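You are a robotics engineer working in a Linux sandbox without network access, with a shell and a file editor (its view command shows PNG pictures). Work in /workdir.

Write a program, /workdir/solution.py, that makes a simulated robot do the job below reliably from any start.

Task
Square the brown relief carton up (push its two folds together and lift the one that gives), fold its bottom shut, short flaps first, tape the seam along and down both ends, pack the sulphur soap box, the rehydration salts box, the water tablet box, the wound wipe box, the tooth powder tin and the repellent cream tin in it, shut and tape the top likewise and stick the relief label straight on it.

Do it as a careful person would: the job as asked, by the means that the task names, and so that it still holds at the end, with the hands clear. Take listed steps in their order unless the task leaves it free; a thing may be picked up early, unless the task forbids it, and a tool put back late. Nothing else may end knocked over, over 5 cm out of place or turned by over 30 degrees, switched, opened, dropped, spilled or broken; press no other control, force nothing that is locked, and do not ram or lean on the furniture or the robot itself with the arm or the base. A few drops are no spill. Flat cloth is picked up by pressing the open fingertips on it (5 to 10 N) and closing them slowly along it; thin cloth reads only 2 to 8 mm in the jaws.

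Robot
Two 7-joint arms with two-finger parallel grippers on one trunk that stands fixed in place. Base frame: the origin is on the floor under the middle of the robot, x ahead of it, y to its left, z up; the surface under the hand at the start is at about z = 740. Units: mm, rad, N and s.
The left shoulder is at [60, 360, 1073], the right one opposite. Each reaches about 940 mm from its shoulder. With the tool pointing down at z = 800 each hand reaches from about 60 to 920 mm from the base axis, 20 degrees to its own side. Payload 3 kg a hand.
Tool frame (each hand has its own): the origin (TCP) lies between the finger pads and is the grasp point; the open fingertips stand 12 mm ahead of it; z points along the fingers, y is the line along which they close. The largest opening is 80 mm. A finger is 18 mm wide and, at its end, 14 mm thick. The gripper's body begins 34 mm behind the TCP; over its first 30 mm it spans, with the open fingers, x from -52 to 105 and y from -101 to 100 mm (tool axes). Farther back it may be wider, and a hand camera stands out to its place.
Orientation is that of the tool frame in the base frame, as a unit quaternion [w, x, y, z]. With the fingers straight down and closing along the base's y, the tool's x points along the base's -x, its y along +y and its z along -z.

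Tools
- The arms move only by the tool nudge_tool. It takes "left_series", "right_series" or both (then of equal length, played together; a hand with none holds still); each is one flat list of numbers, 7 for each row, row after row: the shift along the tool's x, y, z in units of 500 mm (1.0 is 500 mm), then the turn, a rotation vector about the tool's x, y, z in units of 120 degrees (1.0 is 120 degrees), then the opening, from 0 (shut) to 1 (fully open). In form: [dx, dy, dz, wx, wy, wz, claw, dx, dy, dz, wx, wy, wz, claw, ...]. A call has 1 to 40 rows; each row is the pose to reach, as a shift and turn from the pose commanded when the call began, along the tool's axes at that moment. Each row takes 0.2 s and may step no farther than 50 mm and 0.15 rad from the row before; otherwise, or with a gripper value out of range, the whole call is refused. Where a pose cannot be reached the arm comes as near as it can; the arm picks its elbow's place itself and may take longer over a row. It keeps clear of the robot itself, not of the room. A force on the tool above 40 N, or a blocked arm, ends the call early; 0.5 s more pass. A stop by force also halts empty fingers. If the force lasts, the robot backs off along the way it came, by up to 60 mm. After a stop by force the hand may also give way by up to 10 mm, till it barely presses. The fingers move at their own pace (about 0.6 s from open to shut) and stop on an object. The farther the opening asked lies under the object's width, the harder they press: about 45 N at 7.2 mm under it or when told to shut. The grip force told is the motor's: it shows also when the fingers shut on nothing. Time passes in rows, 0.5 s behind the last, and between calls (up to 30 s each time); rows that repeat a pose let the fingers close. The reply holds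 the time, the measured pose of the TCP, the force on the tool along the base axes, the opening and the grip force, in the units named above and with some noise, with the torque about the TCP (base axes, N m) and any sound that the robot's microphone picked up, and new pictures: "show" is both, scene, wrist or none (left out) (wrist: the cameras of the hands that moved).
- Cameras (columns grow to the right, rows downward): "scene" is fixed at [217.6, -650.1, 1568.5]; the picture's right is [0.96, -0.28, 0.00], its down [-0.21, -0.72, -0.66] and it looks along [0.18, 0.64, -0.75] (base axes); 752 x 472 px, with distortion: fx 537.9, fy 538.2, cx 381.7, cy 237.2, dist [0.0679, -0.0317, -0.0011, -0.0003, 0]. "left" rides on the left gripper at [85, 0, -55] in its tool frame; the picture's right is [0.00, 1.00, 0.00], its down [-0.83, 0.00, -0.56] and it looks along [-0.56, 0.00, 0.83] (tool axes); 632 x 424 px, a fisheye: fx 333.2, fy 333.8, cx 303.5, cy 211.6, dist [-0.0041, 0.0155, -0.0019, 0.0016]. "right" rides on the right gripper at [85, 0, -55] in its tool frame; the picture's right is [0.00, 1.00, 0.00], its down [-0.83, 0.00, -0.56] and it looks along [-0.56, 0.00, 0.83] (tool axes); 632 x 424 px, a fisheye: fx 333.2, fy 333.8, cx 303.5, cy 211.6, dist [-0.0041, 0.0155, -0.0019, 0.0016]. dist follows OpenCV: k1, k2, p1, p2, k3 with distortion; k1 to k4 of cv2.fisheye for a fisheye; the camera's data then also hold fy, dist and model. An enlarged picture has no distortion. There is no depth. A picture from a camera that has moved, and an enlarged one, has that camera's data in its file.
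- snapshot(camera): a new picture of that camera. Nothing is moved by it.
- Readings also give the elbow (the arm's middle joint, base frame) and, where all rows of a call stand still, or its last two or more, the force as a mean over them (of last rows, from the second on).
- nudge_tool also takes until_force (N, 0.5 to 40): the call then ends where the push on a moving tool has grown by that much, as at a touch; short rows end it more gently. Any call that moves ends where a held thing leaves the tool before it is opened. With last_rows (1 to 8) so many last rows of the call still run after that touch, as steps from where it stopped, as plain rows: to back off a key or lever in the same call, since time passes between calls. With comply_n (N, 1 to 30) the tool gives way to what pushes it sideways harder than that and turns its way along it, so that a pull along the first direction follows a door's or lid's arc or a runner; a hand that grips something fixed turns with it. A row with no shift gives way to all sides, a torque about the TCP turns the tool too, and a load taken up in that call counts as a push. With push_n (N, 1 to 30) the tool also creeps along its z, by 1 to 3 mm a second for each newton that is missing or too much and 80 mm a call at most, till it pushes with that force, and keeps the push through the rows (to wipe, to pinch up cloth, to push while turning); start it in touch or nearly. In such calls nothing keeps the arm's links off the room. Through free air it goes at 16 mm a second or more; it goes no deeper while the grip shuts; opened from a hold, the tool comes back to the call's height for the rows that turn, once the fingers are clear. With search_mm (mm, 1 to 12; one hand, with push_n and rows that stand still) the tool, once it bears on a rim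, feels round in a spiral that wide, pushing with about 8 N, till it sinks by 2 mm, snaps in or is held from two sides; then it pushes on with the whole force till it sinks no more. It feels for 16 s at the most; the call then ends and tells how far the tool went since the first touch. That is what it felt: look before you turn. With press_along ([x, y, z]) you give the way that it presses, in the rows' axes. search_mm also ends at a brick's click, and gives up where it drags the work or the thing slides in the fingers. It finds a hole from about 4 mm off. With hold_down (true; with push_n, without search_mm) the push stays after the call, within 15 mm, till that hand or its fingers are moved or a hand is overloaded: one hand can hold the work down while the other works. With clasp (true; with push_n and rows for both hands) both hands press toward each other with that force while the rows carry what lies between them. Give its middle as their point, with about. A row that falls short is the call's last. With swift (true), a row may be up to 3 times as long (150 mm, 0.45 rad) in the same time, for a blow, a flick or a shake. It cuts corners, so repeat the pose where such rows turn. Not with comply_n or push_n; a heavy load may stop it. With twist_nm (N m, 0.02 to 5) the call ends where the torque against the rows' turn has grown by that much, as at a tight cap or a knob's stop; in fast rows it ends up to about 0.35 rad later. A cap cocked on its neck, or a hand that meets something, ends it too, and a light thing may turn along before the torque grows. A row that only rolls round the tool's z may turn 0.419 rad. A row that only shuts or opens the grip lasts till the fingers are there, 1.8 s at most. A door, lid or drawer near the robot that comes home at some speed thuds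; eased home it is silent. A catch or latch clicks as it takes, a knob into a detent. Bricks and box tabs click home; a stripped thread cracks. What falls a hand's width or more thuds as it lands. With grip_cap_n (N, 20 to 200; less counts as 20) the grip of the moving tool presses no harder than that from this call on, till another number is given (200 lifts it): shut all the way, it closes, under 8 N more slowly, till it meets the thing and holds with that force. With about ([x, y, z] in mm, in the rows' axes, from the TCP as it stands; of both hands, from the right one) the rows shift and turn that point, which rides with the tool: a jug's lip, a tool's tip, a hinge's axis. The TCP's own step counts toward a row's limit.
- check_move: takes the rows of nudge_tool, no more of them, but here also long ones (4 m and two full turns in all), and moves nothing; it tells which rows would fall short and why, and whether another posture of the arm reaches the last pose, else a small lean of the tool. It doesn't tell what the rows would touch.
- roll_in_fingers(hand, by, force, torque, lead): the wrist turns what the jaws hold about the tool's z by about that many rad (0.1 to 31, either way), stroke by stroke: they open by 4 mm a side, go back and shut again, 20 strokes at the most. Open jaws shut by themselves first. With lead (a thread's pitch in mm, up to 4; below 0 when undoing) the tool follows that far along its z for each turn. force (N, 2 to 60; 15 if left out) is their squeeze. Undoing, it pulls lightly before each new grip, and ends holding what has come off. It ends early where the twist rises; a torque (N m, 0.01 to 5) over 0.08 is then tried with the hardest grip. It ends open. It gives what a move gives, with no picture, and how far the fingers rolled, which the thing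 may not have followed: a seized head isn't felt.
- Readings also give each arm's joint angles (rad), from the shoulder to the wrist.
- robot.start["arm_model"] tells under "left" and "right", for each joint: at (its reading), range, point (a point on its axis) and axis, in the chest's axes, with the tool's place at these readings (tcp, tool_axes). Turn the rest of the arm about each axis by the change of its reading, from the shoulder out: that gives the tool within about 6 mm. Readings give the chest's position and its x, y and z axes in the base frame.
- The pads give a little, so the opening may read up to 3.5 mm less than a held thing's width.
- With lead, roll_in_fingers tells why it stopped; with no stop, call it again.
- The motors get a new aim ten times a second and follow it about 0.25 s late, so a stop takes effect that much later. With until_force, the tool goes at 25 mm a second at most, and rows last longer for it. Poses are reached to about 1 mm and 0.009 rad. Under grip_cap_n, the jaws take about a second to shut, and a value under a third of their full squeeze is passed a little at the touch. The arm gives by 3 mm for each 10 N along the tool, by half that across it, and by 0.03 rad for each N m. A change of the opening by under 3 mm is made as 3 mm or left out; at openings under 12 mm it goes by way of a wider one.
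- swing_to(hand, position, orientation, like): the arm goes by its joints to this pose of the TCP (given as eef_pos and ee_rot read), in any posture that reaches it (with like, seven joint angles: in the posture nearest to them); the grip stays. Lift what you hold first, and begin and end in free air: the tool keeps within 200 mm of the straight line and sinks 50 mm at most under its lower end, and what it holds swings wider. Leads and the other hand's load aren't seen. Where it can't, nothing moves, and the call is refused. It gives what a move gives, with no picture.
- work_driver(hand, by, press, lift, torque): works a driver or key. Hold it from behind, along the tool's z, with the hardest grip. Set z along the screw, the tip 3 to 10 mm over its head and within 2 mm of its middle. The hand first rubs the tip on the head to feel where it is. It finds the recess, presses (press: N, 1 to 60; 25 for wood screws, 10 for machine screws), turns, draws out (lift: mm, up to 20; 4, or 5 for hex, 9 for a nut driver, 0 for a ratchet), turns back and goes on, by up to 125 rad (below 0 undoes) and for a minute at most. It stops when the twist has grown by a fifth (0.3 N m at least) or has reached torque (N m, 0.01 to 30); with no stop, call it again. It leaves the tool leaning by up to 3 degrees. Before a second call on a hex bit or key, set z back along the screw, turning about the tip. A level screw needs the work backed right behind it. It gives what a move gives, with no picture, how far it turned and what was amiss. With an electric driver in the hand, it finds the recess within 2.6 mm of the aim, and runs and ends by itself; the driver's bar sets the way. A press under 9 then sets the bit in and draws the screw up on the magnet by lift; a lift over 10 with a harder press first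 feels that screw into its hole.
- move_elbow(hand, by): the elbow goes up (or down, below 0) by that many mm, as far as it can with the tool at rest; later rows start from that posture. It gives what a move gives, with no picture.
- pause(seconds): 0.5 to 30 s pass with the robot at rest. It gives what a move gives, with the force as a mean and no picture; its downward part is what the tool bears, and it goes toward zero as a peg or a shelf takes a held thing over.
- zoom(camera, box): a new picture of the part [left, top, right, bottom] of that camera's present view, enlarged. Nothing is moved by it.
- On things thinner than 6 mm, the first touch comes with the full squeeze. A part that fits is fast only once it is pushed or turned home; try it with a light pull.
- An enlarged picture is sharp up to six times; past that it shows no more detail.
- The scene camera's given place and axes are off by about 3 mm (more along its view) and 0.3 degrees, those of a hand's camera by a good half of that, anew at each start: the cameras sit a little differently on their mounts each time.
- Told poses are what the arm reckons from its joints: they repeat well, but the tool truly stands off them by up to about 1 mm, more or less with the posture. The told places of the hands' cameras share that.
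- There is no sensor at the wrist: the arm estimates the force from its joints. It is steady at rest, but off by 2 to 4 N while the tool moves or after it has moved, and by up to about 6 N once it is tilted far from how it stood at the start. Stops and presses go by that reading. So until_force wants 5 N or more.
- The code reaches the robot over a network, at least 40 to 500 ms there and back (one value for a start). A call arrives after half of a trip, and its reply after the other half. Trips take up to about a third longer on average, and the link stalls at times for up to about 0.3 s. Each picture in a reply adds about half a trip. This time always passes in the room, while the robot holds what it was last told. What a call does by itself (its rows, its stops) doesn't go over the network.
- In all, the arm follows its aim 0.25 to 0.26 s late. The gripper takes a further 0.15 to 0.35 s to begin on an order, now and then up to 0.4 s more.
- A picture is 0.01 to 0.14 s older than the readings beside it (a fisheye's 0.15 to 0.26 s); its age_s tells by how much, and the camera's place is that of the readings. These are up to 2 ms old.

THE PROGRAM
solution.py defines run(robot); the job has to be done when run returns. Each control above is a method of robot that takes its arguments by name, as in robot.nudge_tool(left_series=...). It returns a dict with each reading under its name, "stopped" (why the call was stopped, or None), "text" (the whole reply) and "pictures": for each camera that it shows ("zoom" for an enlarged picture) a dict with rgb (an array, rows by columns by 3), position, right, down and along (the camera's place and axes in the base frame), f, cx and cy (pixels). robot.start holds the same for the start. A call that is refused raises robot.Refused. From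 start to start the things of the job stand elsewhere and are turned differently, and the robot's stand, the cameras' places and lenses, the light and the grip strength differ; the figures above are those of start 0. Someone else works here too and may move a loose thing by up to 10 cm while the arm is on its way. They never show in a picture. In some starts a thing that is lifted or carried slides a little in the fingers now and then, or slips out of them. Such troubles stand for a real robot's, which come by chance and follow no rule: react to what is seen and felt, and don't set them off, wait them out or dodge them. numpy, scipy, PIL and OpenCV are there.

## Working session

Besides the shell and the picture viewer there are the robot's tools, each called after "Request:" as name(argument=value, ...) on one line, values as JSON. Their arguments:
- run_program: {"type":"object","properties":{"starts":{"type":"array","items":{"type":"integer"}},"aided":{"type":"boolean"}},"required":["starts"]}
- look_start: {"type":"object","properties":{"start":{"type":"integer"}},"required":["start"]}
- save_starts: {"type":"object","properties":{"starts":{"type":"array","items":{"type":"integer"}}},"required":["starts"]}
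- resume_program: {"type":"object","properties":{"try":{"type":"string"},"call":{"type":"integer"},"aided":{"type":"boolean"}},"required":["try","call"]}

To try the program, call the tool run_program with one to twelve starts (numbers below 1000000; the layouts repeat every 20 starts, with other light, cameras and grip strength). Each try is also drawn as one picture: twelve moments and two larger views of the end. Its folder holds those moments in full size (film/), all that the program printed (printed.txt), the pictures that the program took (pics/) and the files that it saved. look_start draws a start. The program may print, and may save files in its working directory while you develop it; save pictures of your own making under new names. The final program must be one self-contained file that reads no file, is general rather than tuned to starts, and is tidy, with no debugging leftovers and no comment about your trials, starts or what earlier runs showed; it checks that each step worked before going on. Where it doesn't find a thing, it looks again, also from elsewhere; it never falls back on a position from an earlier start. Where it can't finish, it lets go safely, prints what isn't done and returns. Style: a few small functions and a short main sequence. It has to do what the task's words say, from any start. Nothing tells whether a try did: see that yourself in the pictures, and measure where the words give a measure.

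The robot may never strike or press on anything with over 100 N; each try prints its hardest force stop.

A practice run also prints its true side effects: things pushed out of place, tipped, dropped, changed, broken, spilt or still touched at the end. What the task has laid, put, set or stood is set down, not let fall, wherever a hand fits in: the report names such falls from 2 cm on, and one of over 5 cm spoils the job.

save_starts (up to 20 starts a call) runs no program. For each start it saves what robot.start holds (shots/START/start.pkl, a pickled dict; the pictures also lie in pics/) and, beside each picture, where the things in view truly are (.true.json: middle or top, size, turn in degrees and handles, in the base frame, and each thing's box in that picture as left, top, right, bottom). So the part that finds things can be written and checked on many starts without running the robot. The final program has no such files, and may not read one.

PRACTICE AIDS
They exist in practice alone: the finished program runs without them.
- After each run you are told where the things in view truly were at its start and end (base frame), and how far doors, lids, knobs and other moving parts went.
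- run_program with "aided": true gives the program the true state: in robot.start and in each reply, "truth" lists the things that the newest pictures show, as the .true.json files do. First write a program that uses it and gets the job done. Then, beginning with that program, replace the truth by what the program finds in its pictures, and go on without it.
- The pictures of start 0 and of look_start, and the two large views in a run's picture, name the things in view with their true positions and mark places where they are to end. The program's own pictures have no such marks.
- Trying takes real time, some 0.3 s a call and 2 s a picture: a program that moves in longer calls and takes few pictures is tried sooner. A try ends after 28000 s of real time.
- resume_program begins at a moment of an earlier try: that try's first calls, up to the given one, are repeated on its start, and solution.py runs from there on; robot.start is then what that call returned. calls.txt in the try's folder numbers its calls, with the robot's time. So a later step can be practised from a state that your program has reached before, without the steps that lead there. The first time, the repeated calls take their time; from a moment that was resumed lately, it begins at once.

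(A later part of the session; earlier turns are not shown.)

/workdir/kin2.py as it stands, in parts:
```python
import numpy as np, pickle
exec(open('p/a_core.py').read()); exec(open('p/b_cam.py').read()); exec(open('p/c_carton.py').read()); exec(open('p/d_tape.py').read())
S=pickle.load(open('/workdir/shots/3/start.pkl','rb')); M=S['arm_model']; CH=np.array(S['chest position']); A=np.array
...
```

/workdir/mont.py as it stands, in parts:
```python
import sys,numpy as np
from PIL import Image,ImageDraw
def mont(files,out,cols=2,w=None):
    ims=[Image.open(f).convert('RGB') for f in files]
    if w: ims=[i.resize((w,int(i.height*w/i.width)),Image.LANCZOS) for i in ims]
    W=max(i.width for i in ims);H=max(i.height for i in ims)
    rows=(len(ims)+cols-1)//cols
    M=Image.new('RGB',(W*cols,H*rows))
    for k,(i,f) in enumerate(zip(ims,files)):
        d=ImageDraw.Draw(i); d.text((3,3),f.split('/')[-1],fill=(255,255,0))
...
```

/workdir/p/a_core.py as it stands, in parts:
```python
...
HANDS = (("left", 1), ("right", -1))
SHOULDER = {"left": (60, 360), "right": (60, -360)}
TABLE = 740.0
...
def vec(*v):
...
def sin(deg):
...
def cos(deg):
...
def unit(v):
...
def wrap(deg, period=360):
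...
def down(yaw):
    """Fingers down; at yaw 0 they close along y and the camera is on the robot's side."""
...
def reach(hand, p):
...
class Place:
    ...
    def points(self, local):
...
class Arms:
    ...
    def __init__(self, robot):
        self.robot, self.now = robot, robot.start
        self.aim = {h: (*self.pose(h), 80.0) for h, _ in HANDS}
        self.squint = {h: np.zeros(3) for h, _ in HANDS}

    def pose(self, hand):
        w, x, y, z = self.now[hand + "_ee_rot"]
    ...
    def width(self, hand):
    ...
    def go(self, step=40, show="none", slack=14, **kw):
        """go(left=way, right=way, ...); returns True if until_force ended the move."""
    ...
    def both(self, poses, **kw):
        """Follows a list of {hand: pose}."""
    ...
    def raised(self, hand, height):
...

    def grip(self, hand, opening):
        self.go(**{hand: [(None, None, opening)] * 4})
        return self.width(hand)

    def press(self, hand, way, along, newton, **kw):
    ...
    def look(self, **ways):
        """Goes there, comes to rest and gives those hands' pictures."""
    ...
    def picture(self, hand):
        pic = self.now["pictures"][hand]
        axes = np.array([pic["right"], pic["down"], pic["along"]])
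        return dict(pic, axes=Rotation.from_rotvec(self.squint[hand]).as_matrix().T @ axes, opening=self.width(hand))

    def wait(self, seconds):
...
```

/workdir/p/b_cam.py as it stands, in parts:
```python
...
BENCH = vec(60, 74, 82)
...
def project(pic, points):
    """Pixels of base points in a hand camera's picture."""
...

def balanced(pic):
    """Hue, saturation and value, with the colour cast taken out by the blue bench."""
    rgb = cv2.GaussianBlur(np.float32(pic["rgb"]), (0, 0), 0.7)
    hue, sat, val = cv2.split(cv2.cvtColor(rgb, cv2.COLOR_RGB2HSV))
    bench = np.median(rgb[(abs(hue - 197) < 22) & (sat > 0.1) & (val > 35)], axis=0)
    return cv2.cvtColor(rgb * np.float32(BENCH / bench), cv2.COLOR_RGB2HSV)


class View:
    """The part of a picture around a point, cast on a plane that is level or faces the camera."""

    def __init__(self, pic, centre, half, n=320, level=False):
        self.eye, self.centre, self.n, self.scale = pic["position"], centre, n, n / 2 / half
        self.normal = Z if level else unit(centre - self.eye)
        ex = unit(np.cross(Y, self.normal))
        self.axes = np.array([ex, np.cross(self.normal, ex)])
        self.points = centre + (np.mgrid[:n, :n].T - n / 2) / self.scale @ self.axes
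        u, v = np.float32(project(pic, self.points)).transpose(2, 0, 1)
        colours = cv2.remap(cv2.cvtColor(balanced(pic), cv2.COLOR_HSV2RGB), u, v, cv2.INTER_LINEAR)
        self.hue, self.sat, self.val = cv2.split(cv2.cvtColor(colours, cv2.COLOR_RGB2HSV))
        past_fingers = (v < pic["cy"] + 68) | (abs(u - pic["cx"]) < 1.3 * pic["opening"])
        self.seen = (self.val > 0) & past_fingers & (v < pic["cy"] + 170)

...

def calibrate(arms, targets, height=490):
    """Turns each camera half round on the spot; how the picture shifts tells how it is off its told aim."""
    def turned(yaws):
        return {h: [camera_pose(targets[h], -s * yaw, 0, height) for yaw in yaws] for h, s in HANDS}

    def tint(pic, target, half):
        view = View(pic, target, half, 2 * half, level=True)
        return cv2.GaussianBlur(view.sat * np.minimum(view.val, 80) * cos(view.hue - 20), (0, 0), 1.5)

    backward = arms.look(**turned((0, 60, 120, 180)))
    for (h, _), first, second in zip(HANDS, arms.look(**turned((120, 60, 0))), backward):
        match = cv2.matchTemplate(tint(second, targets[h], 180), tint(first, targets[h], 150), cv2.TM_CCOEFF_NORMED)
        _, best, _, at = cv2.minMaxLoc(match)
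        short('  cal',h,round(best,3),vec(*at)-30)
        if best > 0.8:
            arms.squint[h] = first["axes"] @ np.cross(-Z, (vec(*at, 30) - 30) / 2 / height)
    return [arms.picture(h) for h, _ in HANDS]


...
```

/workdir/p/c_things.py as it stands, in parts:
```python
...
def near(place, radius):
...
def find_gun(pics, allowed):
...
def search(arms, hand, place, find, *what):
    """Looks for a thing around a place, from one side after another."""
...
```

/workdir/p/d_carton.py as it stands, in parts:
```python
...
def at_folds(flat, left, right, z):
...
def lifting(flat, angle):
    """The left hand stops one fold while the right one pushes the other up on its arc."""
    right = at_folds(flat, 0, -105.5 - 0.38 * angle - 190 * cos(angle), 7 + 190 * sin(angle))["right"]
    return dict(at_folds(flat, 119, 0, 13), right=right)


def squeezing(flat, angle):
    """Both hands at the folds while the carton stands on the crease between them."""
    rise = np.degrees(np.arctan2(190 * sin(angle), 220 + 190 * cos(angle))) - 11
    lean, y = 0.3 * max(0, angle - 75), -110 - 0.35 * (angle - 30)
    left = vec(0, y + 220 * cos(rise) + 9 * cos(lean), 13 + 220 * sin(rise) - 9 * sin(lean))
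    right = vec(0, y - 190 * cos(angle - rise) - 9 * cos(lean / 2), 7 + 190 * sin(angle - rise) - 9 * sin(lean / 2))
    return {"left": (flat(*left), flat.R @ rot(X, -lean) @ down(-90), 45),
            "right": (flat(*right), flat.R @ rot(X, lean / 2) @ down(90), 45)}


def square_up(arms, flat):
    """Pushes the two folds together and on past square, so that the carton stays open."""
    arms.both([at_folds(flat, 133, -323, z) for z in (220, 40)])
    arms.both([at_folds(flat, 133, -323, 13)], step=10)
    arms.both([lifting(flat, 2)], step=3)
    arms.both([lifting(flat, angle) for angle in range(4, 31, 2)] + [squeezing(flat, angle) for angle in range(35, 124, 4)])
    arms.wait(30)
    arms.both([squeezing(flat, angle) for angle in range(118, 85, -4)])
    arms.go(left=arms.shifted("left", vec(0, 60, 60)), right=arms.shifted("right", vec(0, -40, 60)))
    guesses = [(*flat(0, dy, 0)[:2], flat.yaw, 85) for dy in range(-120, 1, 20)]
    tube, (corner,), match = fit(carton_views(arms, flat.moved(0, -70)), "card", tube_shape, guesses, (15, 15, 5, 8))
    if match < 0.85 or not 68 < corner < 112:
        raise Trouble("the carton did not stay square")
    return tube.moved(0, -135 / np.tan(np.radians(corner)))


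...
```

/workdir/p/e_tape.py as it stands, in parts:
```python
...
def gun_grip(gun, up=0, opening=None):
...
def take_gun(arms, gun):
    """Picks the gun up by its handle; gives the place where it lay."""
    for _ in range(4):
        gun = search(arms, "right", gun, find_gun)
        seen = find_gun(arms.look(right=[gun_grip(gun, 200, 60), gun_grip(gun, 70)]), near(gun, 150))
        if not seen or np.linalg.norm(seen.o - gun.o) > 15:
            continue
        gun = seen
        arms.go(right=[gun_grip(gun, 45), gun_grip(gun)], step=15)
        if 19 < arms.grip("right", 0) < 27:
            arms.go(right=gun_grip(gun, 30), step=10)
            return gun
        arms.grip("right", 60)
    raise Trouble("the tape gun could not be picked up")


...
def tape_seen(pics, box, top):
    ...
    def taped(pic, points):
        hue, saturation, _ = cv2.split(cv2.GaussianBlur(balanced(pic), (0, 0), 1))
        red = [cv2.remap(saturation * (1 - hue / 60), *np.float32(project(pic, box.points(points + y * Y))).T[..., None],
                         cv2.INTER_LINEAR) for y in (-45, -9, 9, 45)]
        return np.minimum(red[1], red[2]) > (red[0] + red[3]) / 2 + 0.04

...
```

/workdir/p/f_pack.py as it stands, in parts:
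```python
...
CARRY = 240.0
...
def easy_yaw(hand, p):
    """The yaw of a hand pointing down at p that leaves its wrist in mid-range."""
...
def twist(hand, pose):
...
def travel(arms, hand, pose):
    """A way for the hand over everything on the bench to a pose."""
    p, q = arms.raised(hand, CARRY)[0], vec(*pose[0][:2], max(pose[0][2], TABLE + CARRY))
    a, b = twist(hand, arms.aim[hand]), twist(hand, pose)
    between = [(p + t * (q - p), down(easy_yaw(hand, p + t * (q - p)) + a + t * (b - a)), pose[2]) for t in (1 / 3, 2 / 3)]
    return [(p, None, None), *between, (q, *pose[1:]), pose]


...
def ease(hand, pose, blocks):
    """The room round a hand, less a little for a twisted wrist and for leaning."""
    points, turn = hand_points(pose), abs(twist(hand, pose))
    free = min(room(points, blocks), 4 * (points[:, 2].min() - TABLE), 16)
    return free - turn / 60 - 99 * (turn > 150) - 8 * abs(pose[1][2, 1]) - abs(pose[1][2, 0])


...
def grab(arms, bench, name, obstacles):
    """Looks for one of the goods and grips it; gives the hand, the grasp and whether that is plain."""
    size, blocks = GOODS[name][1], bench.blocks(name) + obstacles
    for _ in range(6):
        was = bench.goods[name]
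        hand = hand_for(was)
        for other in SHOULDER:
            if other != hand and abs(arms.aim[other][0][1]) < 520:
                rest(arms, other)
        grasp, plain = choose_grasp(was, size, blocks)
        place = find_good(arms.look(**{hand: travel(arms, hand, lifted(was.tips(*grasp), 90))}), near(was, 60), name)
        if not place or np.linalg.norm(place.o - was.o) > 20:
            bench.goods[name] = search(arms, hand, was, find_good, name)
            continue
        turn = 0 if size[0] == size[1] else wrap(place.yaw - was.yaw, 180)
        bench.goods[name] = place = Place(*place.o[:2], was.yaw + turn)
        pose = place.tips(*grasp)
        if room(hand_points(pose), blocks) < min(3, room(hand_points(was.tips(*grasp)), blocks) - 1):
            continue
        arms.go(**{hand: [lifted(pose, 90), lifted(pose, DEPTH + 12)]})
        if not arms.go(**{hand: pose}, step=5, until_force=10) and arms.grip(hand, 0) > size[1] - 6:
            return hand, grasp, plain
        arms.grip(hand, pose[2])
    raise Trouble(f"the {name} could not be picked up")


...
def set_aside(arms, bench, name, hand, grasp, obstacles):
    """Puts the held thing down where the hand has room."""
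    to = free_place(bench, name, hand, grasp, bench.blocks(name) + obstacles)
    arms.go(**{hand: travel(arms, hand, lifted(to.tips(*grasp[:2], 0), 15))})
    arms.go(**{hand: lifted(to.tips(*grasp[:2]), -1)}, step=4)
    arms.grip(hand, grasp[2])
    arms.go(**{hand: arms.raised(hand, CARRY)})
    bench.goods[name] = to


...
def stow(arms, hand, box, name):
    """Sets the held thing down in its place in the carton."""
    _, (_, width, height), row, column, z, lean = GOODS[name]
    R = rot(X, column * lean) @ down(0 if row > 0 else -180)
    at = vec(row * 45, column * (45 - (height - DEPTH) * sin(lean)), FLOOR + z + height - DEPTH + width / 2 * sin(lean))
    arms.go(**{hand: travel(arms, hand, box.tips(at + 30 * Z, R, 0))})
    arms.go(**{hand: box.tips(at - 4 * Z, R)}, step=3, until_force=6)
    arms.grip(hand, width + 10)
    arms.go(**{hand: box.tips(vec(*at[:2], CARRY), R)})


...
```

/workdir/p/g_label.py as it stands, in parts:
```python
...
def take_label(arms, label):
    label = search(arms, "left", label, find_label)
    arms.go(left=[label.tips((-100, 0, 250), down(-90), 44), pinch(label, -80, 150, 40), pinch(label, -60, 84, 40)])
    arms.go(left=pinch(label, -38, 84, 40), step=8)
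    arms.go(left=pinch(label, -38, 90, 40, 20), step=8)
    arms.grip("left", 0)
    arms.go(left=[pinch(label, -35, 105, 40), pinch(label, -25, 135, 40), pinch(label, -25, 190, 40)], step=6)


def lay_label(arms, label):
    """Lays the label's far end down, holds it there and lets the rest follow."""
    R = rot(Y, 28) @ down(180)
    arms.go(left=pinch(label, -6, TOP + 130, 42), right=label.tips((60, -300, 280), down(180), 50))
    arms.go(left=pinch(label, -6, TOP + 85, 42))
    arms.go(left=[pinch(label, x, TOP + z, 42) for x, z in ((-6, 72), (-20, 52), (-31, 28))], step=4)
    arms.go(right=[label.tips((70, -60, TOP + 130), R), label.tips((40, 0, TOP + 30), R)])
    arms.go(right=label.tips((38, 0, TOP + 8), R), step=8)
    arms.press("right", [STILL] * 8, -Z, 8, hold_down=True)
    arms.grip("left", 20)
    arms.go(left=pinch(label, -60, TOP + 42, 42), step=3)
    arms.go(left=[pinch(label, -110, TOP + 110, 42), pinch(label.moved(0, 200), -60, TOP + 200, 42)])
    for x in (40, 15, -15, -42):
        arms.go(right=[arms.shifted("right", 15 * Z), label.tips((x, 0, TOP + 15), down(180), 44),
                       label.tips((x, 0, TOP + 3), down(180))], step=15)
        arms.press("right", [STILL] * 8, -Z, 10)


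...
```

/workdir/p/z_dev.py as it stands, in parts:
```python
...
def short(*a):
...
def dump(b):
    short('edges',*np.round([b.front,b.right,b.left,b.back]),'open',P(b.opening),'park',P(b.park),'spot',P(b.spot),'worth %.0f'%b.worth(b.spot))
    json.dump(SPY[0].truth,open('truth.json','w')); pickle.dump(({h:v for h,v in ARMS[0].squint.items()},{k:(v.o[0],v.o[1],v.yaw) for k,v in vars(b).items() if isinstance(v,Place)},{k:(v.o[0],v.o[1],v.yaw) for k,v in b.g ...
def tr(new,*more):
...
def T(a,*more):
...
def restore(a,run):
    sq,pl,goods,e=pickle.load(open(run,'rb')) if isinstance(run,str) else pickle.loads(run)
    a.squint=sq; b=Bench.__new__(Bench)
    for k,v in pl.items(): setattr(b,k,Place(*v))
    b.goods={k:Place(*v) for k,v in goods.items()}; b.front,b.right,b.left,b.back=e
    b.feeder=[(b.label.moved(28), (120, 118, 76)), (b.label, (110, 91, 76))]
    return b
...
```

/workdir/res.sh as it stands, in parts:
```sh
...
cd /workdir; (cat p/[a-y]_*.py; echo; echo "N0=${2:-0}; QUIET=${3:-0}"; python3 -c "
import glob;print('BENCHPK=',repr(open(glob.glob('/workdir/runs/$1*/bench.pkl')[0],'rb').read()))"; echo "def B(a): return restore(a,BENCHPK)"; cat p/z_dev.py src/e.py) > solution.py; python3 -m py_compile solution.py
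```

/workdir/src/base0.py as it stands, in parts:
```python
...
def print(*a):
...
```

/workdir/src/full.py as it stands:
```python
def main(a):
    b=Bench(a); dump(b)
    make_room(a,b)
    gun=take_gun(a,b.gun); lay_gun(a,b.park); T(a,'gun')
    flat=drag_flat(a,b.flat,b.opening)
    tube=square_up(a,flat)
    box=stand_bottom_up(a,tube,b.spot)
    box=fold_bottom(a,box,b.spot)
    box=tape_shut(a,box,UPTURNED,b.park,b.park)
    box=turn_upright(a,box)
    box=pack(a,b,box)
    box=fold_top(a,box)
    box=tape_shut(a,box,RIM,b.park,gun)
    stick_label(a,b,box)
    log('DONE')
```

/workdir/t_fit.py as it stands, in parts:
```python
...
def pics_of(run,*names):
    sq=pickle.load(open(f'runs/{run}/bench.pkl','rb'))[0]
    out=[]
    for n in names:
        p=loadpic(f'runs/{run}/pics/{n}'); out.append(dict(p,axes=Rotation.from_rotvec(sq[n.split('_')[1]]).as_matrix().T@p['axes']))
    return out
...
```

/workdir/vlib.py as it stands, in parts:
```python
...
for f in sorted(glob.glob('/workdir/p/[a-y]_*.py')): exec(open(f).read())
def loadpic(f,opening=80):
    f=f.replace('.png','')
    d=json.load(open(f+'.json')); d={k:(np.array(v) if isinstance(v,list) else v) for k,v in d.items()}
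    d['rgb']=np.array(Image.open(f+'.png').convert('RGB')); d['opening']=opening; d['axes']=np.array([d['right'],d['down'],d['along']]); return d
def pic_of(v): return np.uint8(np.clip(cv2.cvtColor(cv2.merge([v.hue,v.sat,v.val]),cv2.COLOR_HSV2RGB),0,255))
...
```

View /workdir/v/m.png

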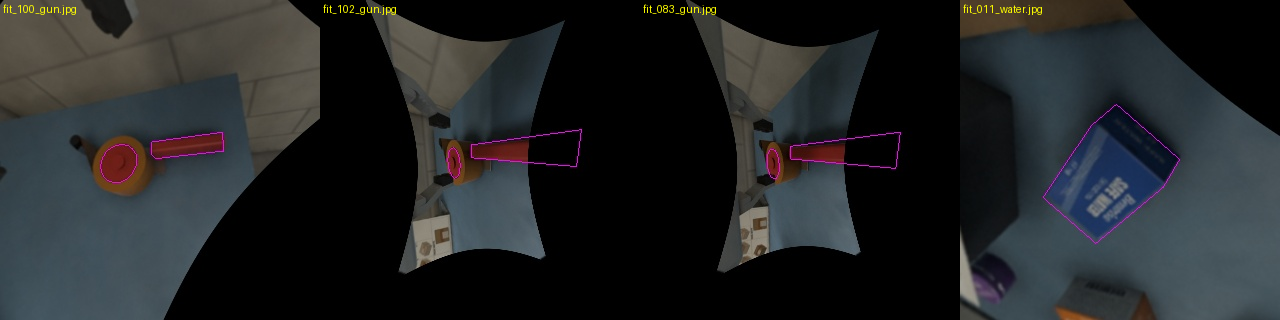

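```bash
cd /workdir && cat > t_wb.py <<'EOF'
from vlib import *
import sys
for run,cam in (('086_start1','right'),('086_start1','left'),('086_start2','right')):
    out=[]
    for f in sorted(glob.glob(f'runs/{run}/pics/*_{cam}.png'))[:16]:
        rgb=cv2.GaussianBlur(np.float32(Image.open(f).convert('RGB')),(0,0),.7)
        hue,sat,val=cv2.split(cv2.cvtColor(rgb,cv2.COLOR_RGB2HSV))
        m=(abs(hue-197)<22)&(sat>.1)&(val>35); b=np.median(rgb[m],axis=0)
        c=(abs(hue-36)<16)&(sat>.28)&(val>60)
        out.append(f"{f[-13:-10].strip('/')} {b[0]/b[1]:.2f} {b[2]/b[1]:.2f} {b[1]:.0f} h{np.median(hue[c]):.0f}")
    print(run,cam,' | '.join(out))
EOF
python3 t_wb.py; ls runs/086_start1/pics/*.png | tail -4;  python3 mont.py 3 420 $(ls runs/086_start1/pics/*right.png | tail -3)
```

```text
086_start1 right 000 0.74 1.14 85 h37 | 004 0.77 1.15 76 h37 | 008 0.73 1.18 67 h37 | 011 0.74 1.17 82 h37 | 014 0.72 1.18 74 h37 | 016 0.75 1.13 71 h37 | 029 0.75 1.18 77 h37 | 037 0.75 1.18 77 h37 | 050 0.74 1.15 74 h38 | 065 0.83 1.13 72 h38 | 072 0.85 1.12 71 h37
086_start1 left 00 0.74 1.16 95 h36 | 00 0.75 1.16 102 h36 | 00 0.77 1.14 108 h37 | 01 0.75 1.16 107 h36 | 05 0.75 1.15 92 h37 | 06 0.74 1.15 90 h38 | 07 0.74 1.15 92 h37
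086_start2 right 000 0.82 1.09 94 h32 | 004 0.82 1.08 83 h32 | 008 0.82 1.08 85 h32 | 011 0.81 1.09 84 h32 | 040 0.81 1.08 75 h32 | 043 0.81 1.08 70 h32 | 055 0.81 1.10 92 h32 | 063 0.81 1.09 92 h32 | 075 0.83 1.07 83 h32 | 090 0.84 1.07 93 h33 | 097 0.83 1.07 97 h32 | 106 0.84 1.08 91 h32 | 114 0.84 1.07 93 h32 | 124 0.82 1.08 102 h32 | 126 0.83 1.08 91 h32 | 130 0.82 1.08 85 h30
runs/086_start1/pics/065_right.png
runs/086_start1/pics/072_left.png
runs/086_start1/pics/072_right.png
runs/086_start1/pics/073_scene.png
```

View /workdir/v/m.png

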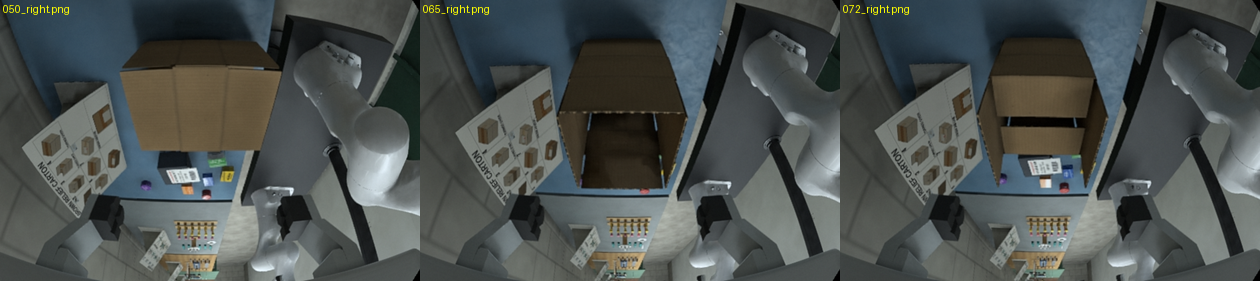

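```bash
cd /workdir && python3 - <<'EOF'
def sub(f,*pairs):
    s=open(f).read()
    for a,b in zip(pairs[::2],pairs[1::2]):
        assert a in s,(f,a); s=s.replace(a,b)
    open(f,'w').write(s)
open('/workdir/ed.py','w').write('''def sub(f,*pairs):
    s=open(f).read()
    for a,b in zip(pairs[::2],pairs[1::2]):
        assert a in s,(f,a); s=s.replace(a,b)
    open(f,'w').write(s)
''')
sub('p/a_core.py',
'''        self.squint = {h: np.zeros(3) for h, _ in HANDS}
''','''        self.squint = {h: np.zeros(3) for h, _ in HANDS}
        self.gain = {h: np.ones(3) for h, _ in HANDS}
''',
'''        return dict(pic, axes=Rotation.from_rotvec(self.squint[hand]).as_matrix().T @ axes, opening=self.width(hand))
''','''        return dict(pic, axes=Rotation.from_rotvec(self.squint[hand]).as_matrix().T @ axes, opening=self.width(hand),
                    rgb=cv2.GaussianBlur(np.float32(pic["rgb"] * self.gain[hand]), (0, 0), 0.7))
''',
'''    def grip(self, hand, opening):
        self.go(**{hand: [(None, None, opening)] * 4})
        return self.width(hand)
''','''    def grip(self, hand, newton=200):
        self.go(**{hand: [(None, None, 0)] * 4}, grip_cap_n=newton)
        return self.width(hand)

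    def open(self, hand, opening):
        self.go(**{hand: [(None, None, opening)] * 4})
''')
s=open('p/b_cam.py').read()
a=s.index('def balanced'); b=s.index('class View')
s=s[:a]+'''def sample(pic, points):
    """Hue, saturation and value that a picture shows at an array of base points."""
    u, v = np.float32(project(pic, points)).transpose(2, 0, 1)
    return cv2.split(cv2.cvtColor(cv2.remap(pic["rgb"], u, v, cv2.INTER_LINEAR), cv2.COLOR_RGB2HSV))


'''+s[b:]
open('p/b_cam.py','w').write(s)
sub('p/b_cam.py',
'''        u, v = np.float32(project(pic, self.points)).transpose(2, 0, 1)
        colours = cv2.remap(cv2.cvtColor(balanced(pic), cv2.COLOR_HSV2RGB), u, v, cv2.INTER_LINEAR)
        self.hue, self.sat, self.val = cv2.split(cv2.cvtColor(colours, cv2.COLOR_RGB2HSV))
''','''        self.hue, self.sat, self.val = sample(pic, self.points)
        u, v = project(pic, self.points).transpose(2, 0, 1)
''',
'''def calibrate(arms, targets, height=490):
''','''def colour_gain(pic, target):
    """What takes a camera's colour cast out, judged by the blue bench."""
    view = View(pic, target + 100 * X, 100, level=True)
    rgb = cv2.cvtColor(cv2.merge([view.hue, view.sat, view.val]), cv2.COLOR_HSV2RGB)
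    return BENCH / np.median(rgb[view.seen & (abs(view.hue - 200) < 30) & (view.sat > 0.1) & (view.val > 35)], axis=0)


def calibrate(arms, targets, height=490):
''',
'''    backward = arms.look(**turned((0, 60, 120, 180)))
''','''    for (h, _), pic in zip(HANDS, arms.look(**turned((0, 60, 120, 180)))):
        arms.gain[h] = colour_gain(pic, targets[h])
    backward = [arms.picture(h) for h, _ in HANDS]
''',"short('  cal',h,round(best,3),vec(*at)-30)","short('  cal',h,round(best,3),vec(*at)-30,arms.gain[h].round(2))")
sub('p/e_tape.py',
'''        hue, saturation, _ = cv2.split(cv2.GaussianBlur(balanced(pic), (0, 0), 1))
        red = [cv2.remap(saturation * (1 - hue / 60), *np.float32(project(pic, box.points(points + y * Y))).T[..., None],
                         cv2.INTER_LINEAR) for y in (-45, -9, 9, 45)]
''','''        hue, saturation, _ = sample(pic, box.points([points + y * Y for y in (-48, -45, -42, -9, -6, -3, 6, 9, 12, 45, 48, 51)]))
        red = (saturation * (1 - wrap(hue) / 60)).reshape(4, 3, -1).mean(1)
''',
'''        gun = search(arms, "right", gun, find_gun)
        seen = find_gun(arms.look(right=[gun_grip(gun, 200, 60), gun_grip(gun, 70)]), near(gun, 150))
        if not seen or np.linalg.norm(seen.o - gun.o) > 15:
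            continue
        gun = seen
''','''        gun, afar = search(arms, "right", gun, find_gun), [arms.picture("right")]
        close = arms.look(right=[gun_grip(gun, 200, 60), gun_grip(gun, 70)])
        seen = find_gun(close, near(gun, 150))
        if not seen or np.linalg.norm(seen.o - gun.o) > 15:
            continue
        gun = find_gun(afar + close, near(gun, 150)) or seen
''',
'arms.grip("right", 0) < 27','arms.grip("right") < 27','arms.grip("right", 60)','arms.open("right", 60)')
sub('p/d_carton.py','arms.grip("right", 0)','arms.grip("right")','arms.grip("right", 60)','arms.open("right", 60)',
'-105.5 - 0.38 * angle - 190 * cos(angle), 7 + 190 * sin(angle))','-105.5 - 0.38 * angle - 190 * cos(angle), max(16, 7 + 190 * sin(angle)))',
'at_folds(flat, 119, 0, 13)','at_folds(flat, 119, 0, 14.5)',
'arms.both([at_folds(flat, 133, -323, 13)], step=10)','arms.both([at_folds(flat, 133, -323, 16)], step=10)',
'9 * cos(lean), 13 + 220 * sin(rise)','9 * cos(lean), 14 + 220 * sin(rise)')
sub('p/g_label.py','arms.grip("left", 0)','arms.grip("left")','arms.grip("left", 20)','arms.open("left", 20)')
sub('p/f_pack.py','arms.grip(hand, 0)','arms.grip(hand, 20)','arms.grip(hand, pose[2])','arms.open(hand, pose[2])','arms.grip(hand, grasp[2])','arms.open(hand, grasp[2])','arms.grip(hand, width + 10)','arms.open(hand, width + 10)',
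'''    p, q = arms.raised(hand, CARRY)[0], vec(*pose[0][:2], max(pose[0][2], TABLE + CARRY))
    a, b = twist(hand, arms.aim[hand]), twist(hand, pose)
    between = [(p + t * (q - p), down(easy_yaw(hand, p + t * (q - p)) + a + t * (b - a)), pose[2]) for t in (1 / 3, 2 / 3)]
    return [(p, None, None), *between, (q, *pose[1:]), pose]
''','''    def between(t):
        at = p + t * (q - p)
        at[:2] += unit(at[:2] - SHOULDER[hand]) * max(0, 345 - reach(hand, at))
        return at, down(easy_yaw(hand, at) + a + t * (b - a)), pose[2]

    p, q = arms.raised(hand, CARRY)[0], vec(*pose[0][:2], max(pose[0][2], TABLE + CARRY))
    a, b = twist(hand, arms.aim[hand]), twist(hand, pose)
    return [(p, None, None), between(1 / 3), between(2 / 3), (q, *pose[1:]), pose]
''',
'''    return free - turn / 60 - 99 * (turn > 150) - 8 * abs(pose[1][2, 1]) - abs(pose[1][2, 0])
''','''    cramped = turn > 150 or not 325 < reach(hand, pose[0] - 250 * pose[1][:, 2]) < 790
    return free - 99 * cramped - turn / 60 - 8 * abs(pose[1][2, 1]) - abs(pose[1][2, 0])
''')
sub('p/z_dev.py',"pickle.dump(({h:v for h,v in ARMS[0].squint.items()},","pickle.dump(({**ARMS[0].squint,'gain':ARMS[0].gain},","    a.squint=sq; b=","    a.gain=sq.pop('gain',a.gain); a.squint=sq; b=")
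sub('vlib.py',"d['opening']=opening;","d['rgb']=oldbal(d['rgb']) if gain is None else cv2.GaussianBlur(np.float32(d['rgb']*gain),(0,0),.7); d['opening']=opening;","def loadpic(f,opening=80):",'''def oldbal(rgb):
    rgb=cv2.GaussianBlur(np.float32(rgb),(0,0),.7); hue,sat,val=cv2.split(cv2.cvtColor(rgb,cv2.COLOR_RGB2HSV))
    return rgb*np.float32(BENCH/np.median(rgb[(abs(hue-197)<22)&(sat>.1)&(val>35)],axis=0))
def loadpic(f,opening=80,gain=None):''')
sub('t_fit.py',"p=loadpic(f'runs/{run}/pics/{n}');","p=loadpic(f'runs/{run}/pics/{n}',gain=sq.get('gain',{}).get(n.split('_')[1]));")
EOF
python3 t_fit.py; python3 t_g2.py | cut -c1-150 | grep -v "|| [0-9]*s"; ls runs/086_start0/pics | head -12 | tr '\n' ' '; cat > t_gain.py <<'EOF'
from vlib import *
for s in (0,1,2,4,5,6):
  o=[]
  for h,t in (("left", vec(430, 160, TABLE)), ("right", vec(430, -490, TABLE))):
    f=sorted(glob.glob(f'runs/086_start{s}/pics/*_{h}.png'))[1]
    p=loadpic(f,gain=1); o.append((colour_gain(p,t).round(2),(oldbal(p['rgb'])/(p['rgb']+1e-3)).reshape(-1,3).mean(0).round(2)))
  print(s,*o)
EOF
python3 t_gain.py
```

```text
(np.float64(1.0), np.float64(1.0), np.float64(1.0))
0 (466,-106,33) 17 | watel o62 10 d308 r31->15 | || | rehyl o80 26 d21 r30->15 1s
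2 (498,-264,33) 12 | rehyl P 14 d14 r15->14 | wounl P 21 d286 r17->15 | || | watel o62 33 d9 r23->16 | tootl o66 22 d24 r49->16 7s
3 (470,-214,33) 22 | || | wounl o80 22 d20 r19->15 1s
4 (516,-188,33) 65 | || | toot tight 7 0s
5 (522,-139,33) 65 | sulpl P 26 d17 r20->16 | || | rehyl o80 14 d41 r33->15 | tootl o66 16 d32 r16->14 6s
6 (460,-273,33) 52 | || | wounl o70 5 d65 r15->14 | repe tight 7 1s
7 (470,-214,33) 22 | || | wounl o80 21 d67 r18->15 1s
8 (358,-324,33) 59 | sulpl P 49 d38 r30->16 | || | rehyl o80 20 d25 r15->15 1s
9 (516,-224,33) 54 | wounl P 26 d200 r23->15 | || | rehyl o80 22 d40 r21->15 1s
11 (460,-264,33) 45 | || | water o80 28 d28 r14->15 | wounl o80 21 d38 r43->16 1s
12 (450,-271,33) 49 | || | wate tight 7 | sulpl o68 9 d42 r34->15 1s
13 (506,-221,33) 65 | || | wounl o70 6 d105 r19->16 1s
14 (510,-118,33) 65 | || | wounl o80 14 d25 r15->16 1s
16 (518,-214,33) 65 | || | tootl o66 23 d18 r30->15 3s
17 (380,-314,33) 59 | || | woun tight 5 | sulpr o68 5 d8 r32->7 | sulp tight 8 | repe tight 7 0s
000_left.json 000_left.png 000_right.json 000_right.png 000_scene.json 000_scene.png 004_left.json 004_left.png 004_right.json 004_right.png 008_left.json 008_left.png 0 (array([0.68, 0.69, 0.7 ]), array([0.73, 0.74, 0.75], dtype=float32)) (array([0.95, 1.01, 1.09]), array([0.92, 0.97, 1.04], dtype=float32))
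1 (array([0.75, 0.71, 0.68]), array([0.78, 0.73, 0.7 ], dtype=float32)) (array([1.03, 0.93, 0.87]), array([1.03, 0.98, 0.94], dtype=float32))
2 (array([0.66, 0.71, 0.73]), array([0.71, 0.76, 0.79], dtype=float32)) (array([0.85, 0.89, 0.92]), array([0.88, 0.9 , 0.93], dtype=float32))
4 (array([0.63, 0.64, 0.62]), array([0.65, 0.66, 0.63], dtype=float32)) (array([0.95, 0.97, 0.97]), array([0.95, 0.96, 0.96], dtype=float32))
5 (array([0.51, 0.56, 0.58]), array([0.54, 0.58, 0.59], dtype=float32)) (array([0.84, 0.86, 0.87]), array([0.88, 0.89, 0.89], dtype=float32))
6 (array([0.65, 0.71, 0.73]), array([0.72, 0.77, 0.8 ], dtype=float32)) (array([0.94, 0.97, 0.98]), array([0.98, 1.  , 1.01], dtype=float32))
```

```bash
cd /workdir && wc -l p/*.py src/full.py && cat p/a_core.py
```

```text
  219 p/a_core.py
  141 p/b_cam.py
  197 p/c_things.py
  192 p/d_carton.py
  121 p/e_tape.py
  164 p/f_pack.py
   58 p/g_label.py
   83 p/z_dev.py
   15 src/full.py
 1190 total
from itertools import product

import cv2
import numpy as np
from scipy.optimize import minimize
from scipy.spatial.transform import Rotation

X, Y, Z = np.eye(3)
HANDS = (("left", 1), ("right", -1))
SHOULDER = {"left": (60, 360), "right": (60, -360)}
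TABLE = 740.0
TIP = 12.0                      # fingertips ahead of the grasp point
STILL = (None, None, None)      # a way point that changes nothing


class Trouble(Exception):
    """A step did not work."""


# ---------------------------------------------------------------- geometry

def vec(*v):
    return np.array(v, float)


def sin(deg):
    return np.sin(np.radians(deg))


def cos(deg):
    return np.cos(np.radians(deg))


def unit(v):
    return np.asarray(v, float) / np.linalg.norm(v)


def wrap(deg, period=360):
    return (deg + period / 2) % period - period / 2


def rot(axis, deg):
    return Rotation.from_rotvec(axis * np.radians(deg)).as_matrix()


def rotvec(R):
    return Rotation.from_matrix(R).as_rotvec()


def down(yaw):
    """Fingers down; at yaw 0 they close along y and the camera is on the robot's side."""
    return rot(Z, yaw) @ np.diag([-1.0, 1.0, -1.0])


def reach(hand, p):
    return np.linalg.norm(p[:2] - SHOULDER[hand])


def lifted(pose, by):
    return pose[0] + by * Z, pose[1], pose[2]


class Place:
    """A frame on the table: calling it turns local coordinates into base ones."""

    def __init__(self, x, y, yaw):
        self.o, self.yaw, self.R = vec(x, y, TABLE), yaw, rot(Z, yaw)

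    def __call__(self, *v):
        return self.o + self.R @ vec(*v)

    def points(self, local):
        return self.o + np.array(local) @ self.R.T

    def local(self, p):
        return (p - self.o) @ self.R

    def moved(self, dx=0, dy=0, turn=0):
        return Place(*self(dx, dy, 0)[:2], self.yaw + turn)

    def tips(self, at, R, opening=None):
        """Hand pose with the fingertips' middle at a local point, turned by a local R."""
        R = self.R @ R
        return self(*at) - TIP * R[:, 2], R, opening


# ---------------------------------------------------------------- motion

class Arms:
    """Moves the hands through absolute poses (position, rotation, opening in mm)."""

    def __init__(self, robot):
        self.robot, self.now = robot, robot.start
        self.aim = {h: (*self.pose(h), 80.0) for h, _ in HANDS}
        self.squint = {h: np.zeros(3) for h, _ in HANDS}
        self.gain = {h: np.ones(3) for h, _ in HANDS}

    def pose(self, hand):
        w, x, y, z = self.now[hand + "_ee_rot"]
        return vec(*self.now[hand + "_eef_pos"]), Rotation.from_quat([x, y, z, w]).as_matrix()

    def force(self, hand):
        return vec(*self.now[hand + "_force"])

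    def width(self, hand):
        return self.now[hand + "_grip_width"]

    def heard(self, sound):
        return any(line.startswith("heard") and sound in line for line in self.now["text"].splitlines())

    def sync(self, *hands):
        for h in hands or self.aim:
            self.aim[h] = (*self.pose(h), self.aim[h][2])

    def rows(self, ways, step):
        """Cuts way points into rows, equally many for each hand; None keeps a value."""
        last = {h: self.aim[h] for h in ways}
        rows = []
        for i in range(max(map(len, ways.values()))):
            goal = {h: tuple(a if v is None else v for a, v in zip(last[h], w[min(i, len(w) - 1)]))
                    for h, w in ways.items()}
            turn = {h: rotvec(last[h][1].T @ goal[h][1]) for h in ways}
            n = max(1, *(int(np.ceil(max(np.linalg.norm(goal[h][0] - last[h][0]) / step,
                                         np.linalg.norm(turn[h]) / 0.12) - 1e-6)) for h in ways))
            for t in np.arange(1, n + 1) / n:
                rows.append({h: (last[h][0] + t * (goal[h][0] - last[h][0]),
                                 last[h][1] @ Rotation.from_rotvec(t * turn[h]).as_matrix(),
                                 goal[h][2]) for h in ways})
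            last = goal
        return rows

    def series(self, hand, rows):
        p0, R0, _ = self.aim[hand]
        return [float(v) for p, R, opening in (row[hand] for row in rows)
                for v in (*R0.T @ (p - p0) / 500, *rotvec(R0.T @ R) / np.radians(120), opening / 80)]

    def go(self, step=40, show="none", slack=14, **kw):
        """go(left=way, right=way, ...); returns True if until_force ended the move."""
        ways = {h: kw.pop(h) for h, _ in HANDS if h in kw}
        rows = self.rows({h: w if isinstance(w, list) else [w] for h, w in ways.items()}, step)
        while rows:
            n = 1
            while n < min(40, len(rows)) and all(
                    np.linalg.norm(rotvec(self.aim[h][1].T @ rows[n][h][1])) < 2 for h in ways):
                n += 1
            part, rows, start = rows[:n], rows[n:], dict(self.aim)
            self.now = self.robot.nudge_tool(show="none" if rows else show, **kw,
                                             **{h + "_series": self.series(h, part) for h in ways})
            self.aim.update(part[-1])
            stopped = self.now["stopped"]
            if stopped:
                self.sync()
            elif "push_n" in kw:
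                self.follow_creep(ways, kw, start)
            if stopped and "until_force" in kw and "as much as was asked" in stopped:
                return True
            if stopped:
                raise Trouble(stopped)
            short = max(max(np.linalg.norm(self.pose(h)[0] - self.aim[h][0]),
                            90 * np.linalg.norm(rotvec(self.pose(h)[1].T @ self.aim[h][1]))) for h in ways)
            if short > 14:
                self.sync(*ways)
            if short > slack:
                raise Trouble("a pose was out of reach")
        return False

    def both(self, poses, **kw):
        """Follows a list of {hand: pose}."""
        return self.go(**{h: [p[h] for p in poses] for h in poses[0]}, **kw)

    def follow_creep(self, hands, kw, start):
        for h in hands:
            p, R, opening = self.aim[h]
            along = start[h][1] @ kw["press_along"]
            give = kw["push_n"] * (0.15 + 0.15 * (along @ R[:, 2]) ** 2)
            self.aim[h] = p + along * ((self.pose(h)[0] - p) @ along + give), R, opening

    def shifted(self, hand, by, opening=None):
        return self.aim[hand][0] + by, None, opening

    def raised(self, hand, height):
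        return self.shifted(hand, Z * max(0, TABLE + height - self.aim[hand][0][2]))

    def grip(self, hand, newton=200):
        self.go(**{hand: [(None, None, 0)] * 4}, grip_cap_n=newton)
        return self.width(hand)

    def open(self, hand, opening):
        self.go(**{hand: [(None, None, opening)] * 4})

    def press(self, hand, way, along, newton, **kw):
        """Follows the way while pressing along a base direction."""
        along = [float(v) for v in self.aim[hand][1].T @ along]
        self.go(**{hand: way}, push_n=newton, press_along=along, **kw)

    def swing(self, hand, pose, like):
        """Goes to a pose in a posture like the one given, or in a straight line if there is no such way."""
        x, y, z, w = Rotation.from_matrix(pose[1]).as_quat()
        try:
            self.now = self.robot.swing_to(hand=hand, position=[float(v) for v in pose[0]],
                                           orientation=[float(v) for v in (w, x, y, z)], like=like)
            self.sync(hand)
        except self.robot.Refused:
            self.go(**{hand: pose})

    def look(self, **ways):
        """Goes there, comes to rest and gives those hands' pictures."""
        self.go(slack=80, **ways)
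        self.go(show="wrist", **{h: STILL for h in ways})
        return [self.picture(h) for h in ways]

    def picture(self, hand):
        pic = self.now["pictures"][hand]
        axes = np.array([pic["right"], pic["down"], pic["along"]])
        return dict(pic, axes=Rotation.from_rotvec(self.squint[hand]).as_matrix().T @ axes, opening=self.width(hand),
                    rgb=cv2.GaussianBlur(np.float32(pic["rgb"] * self.gain[hand]), (0, 0), 0.7))

    def wait(self, seconds):
        self.now = self.robot.pause(seconds=seconds)
```

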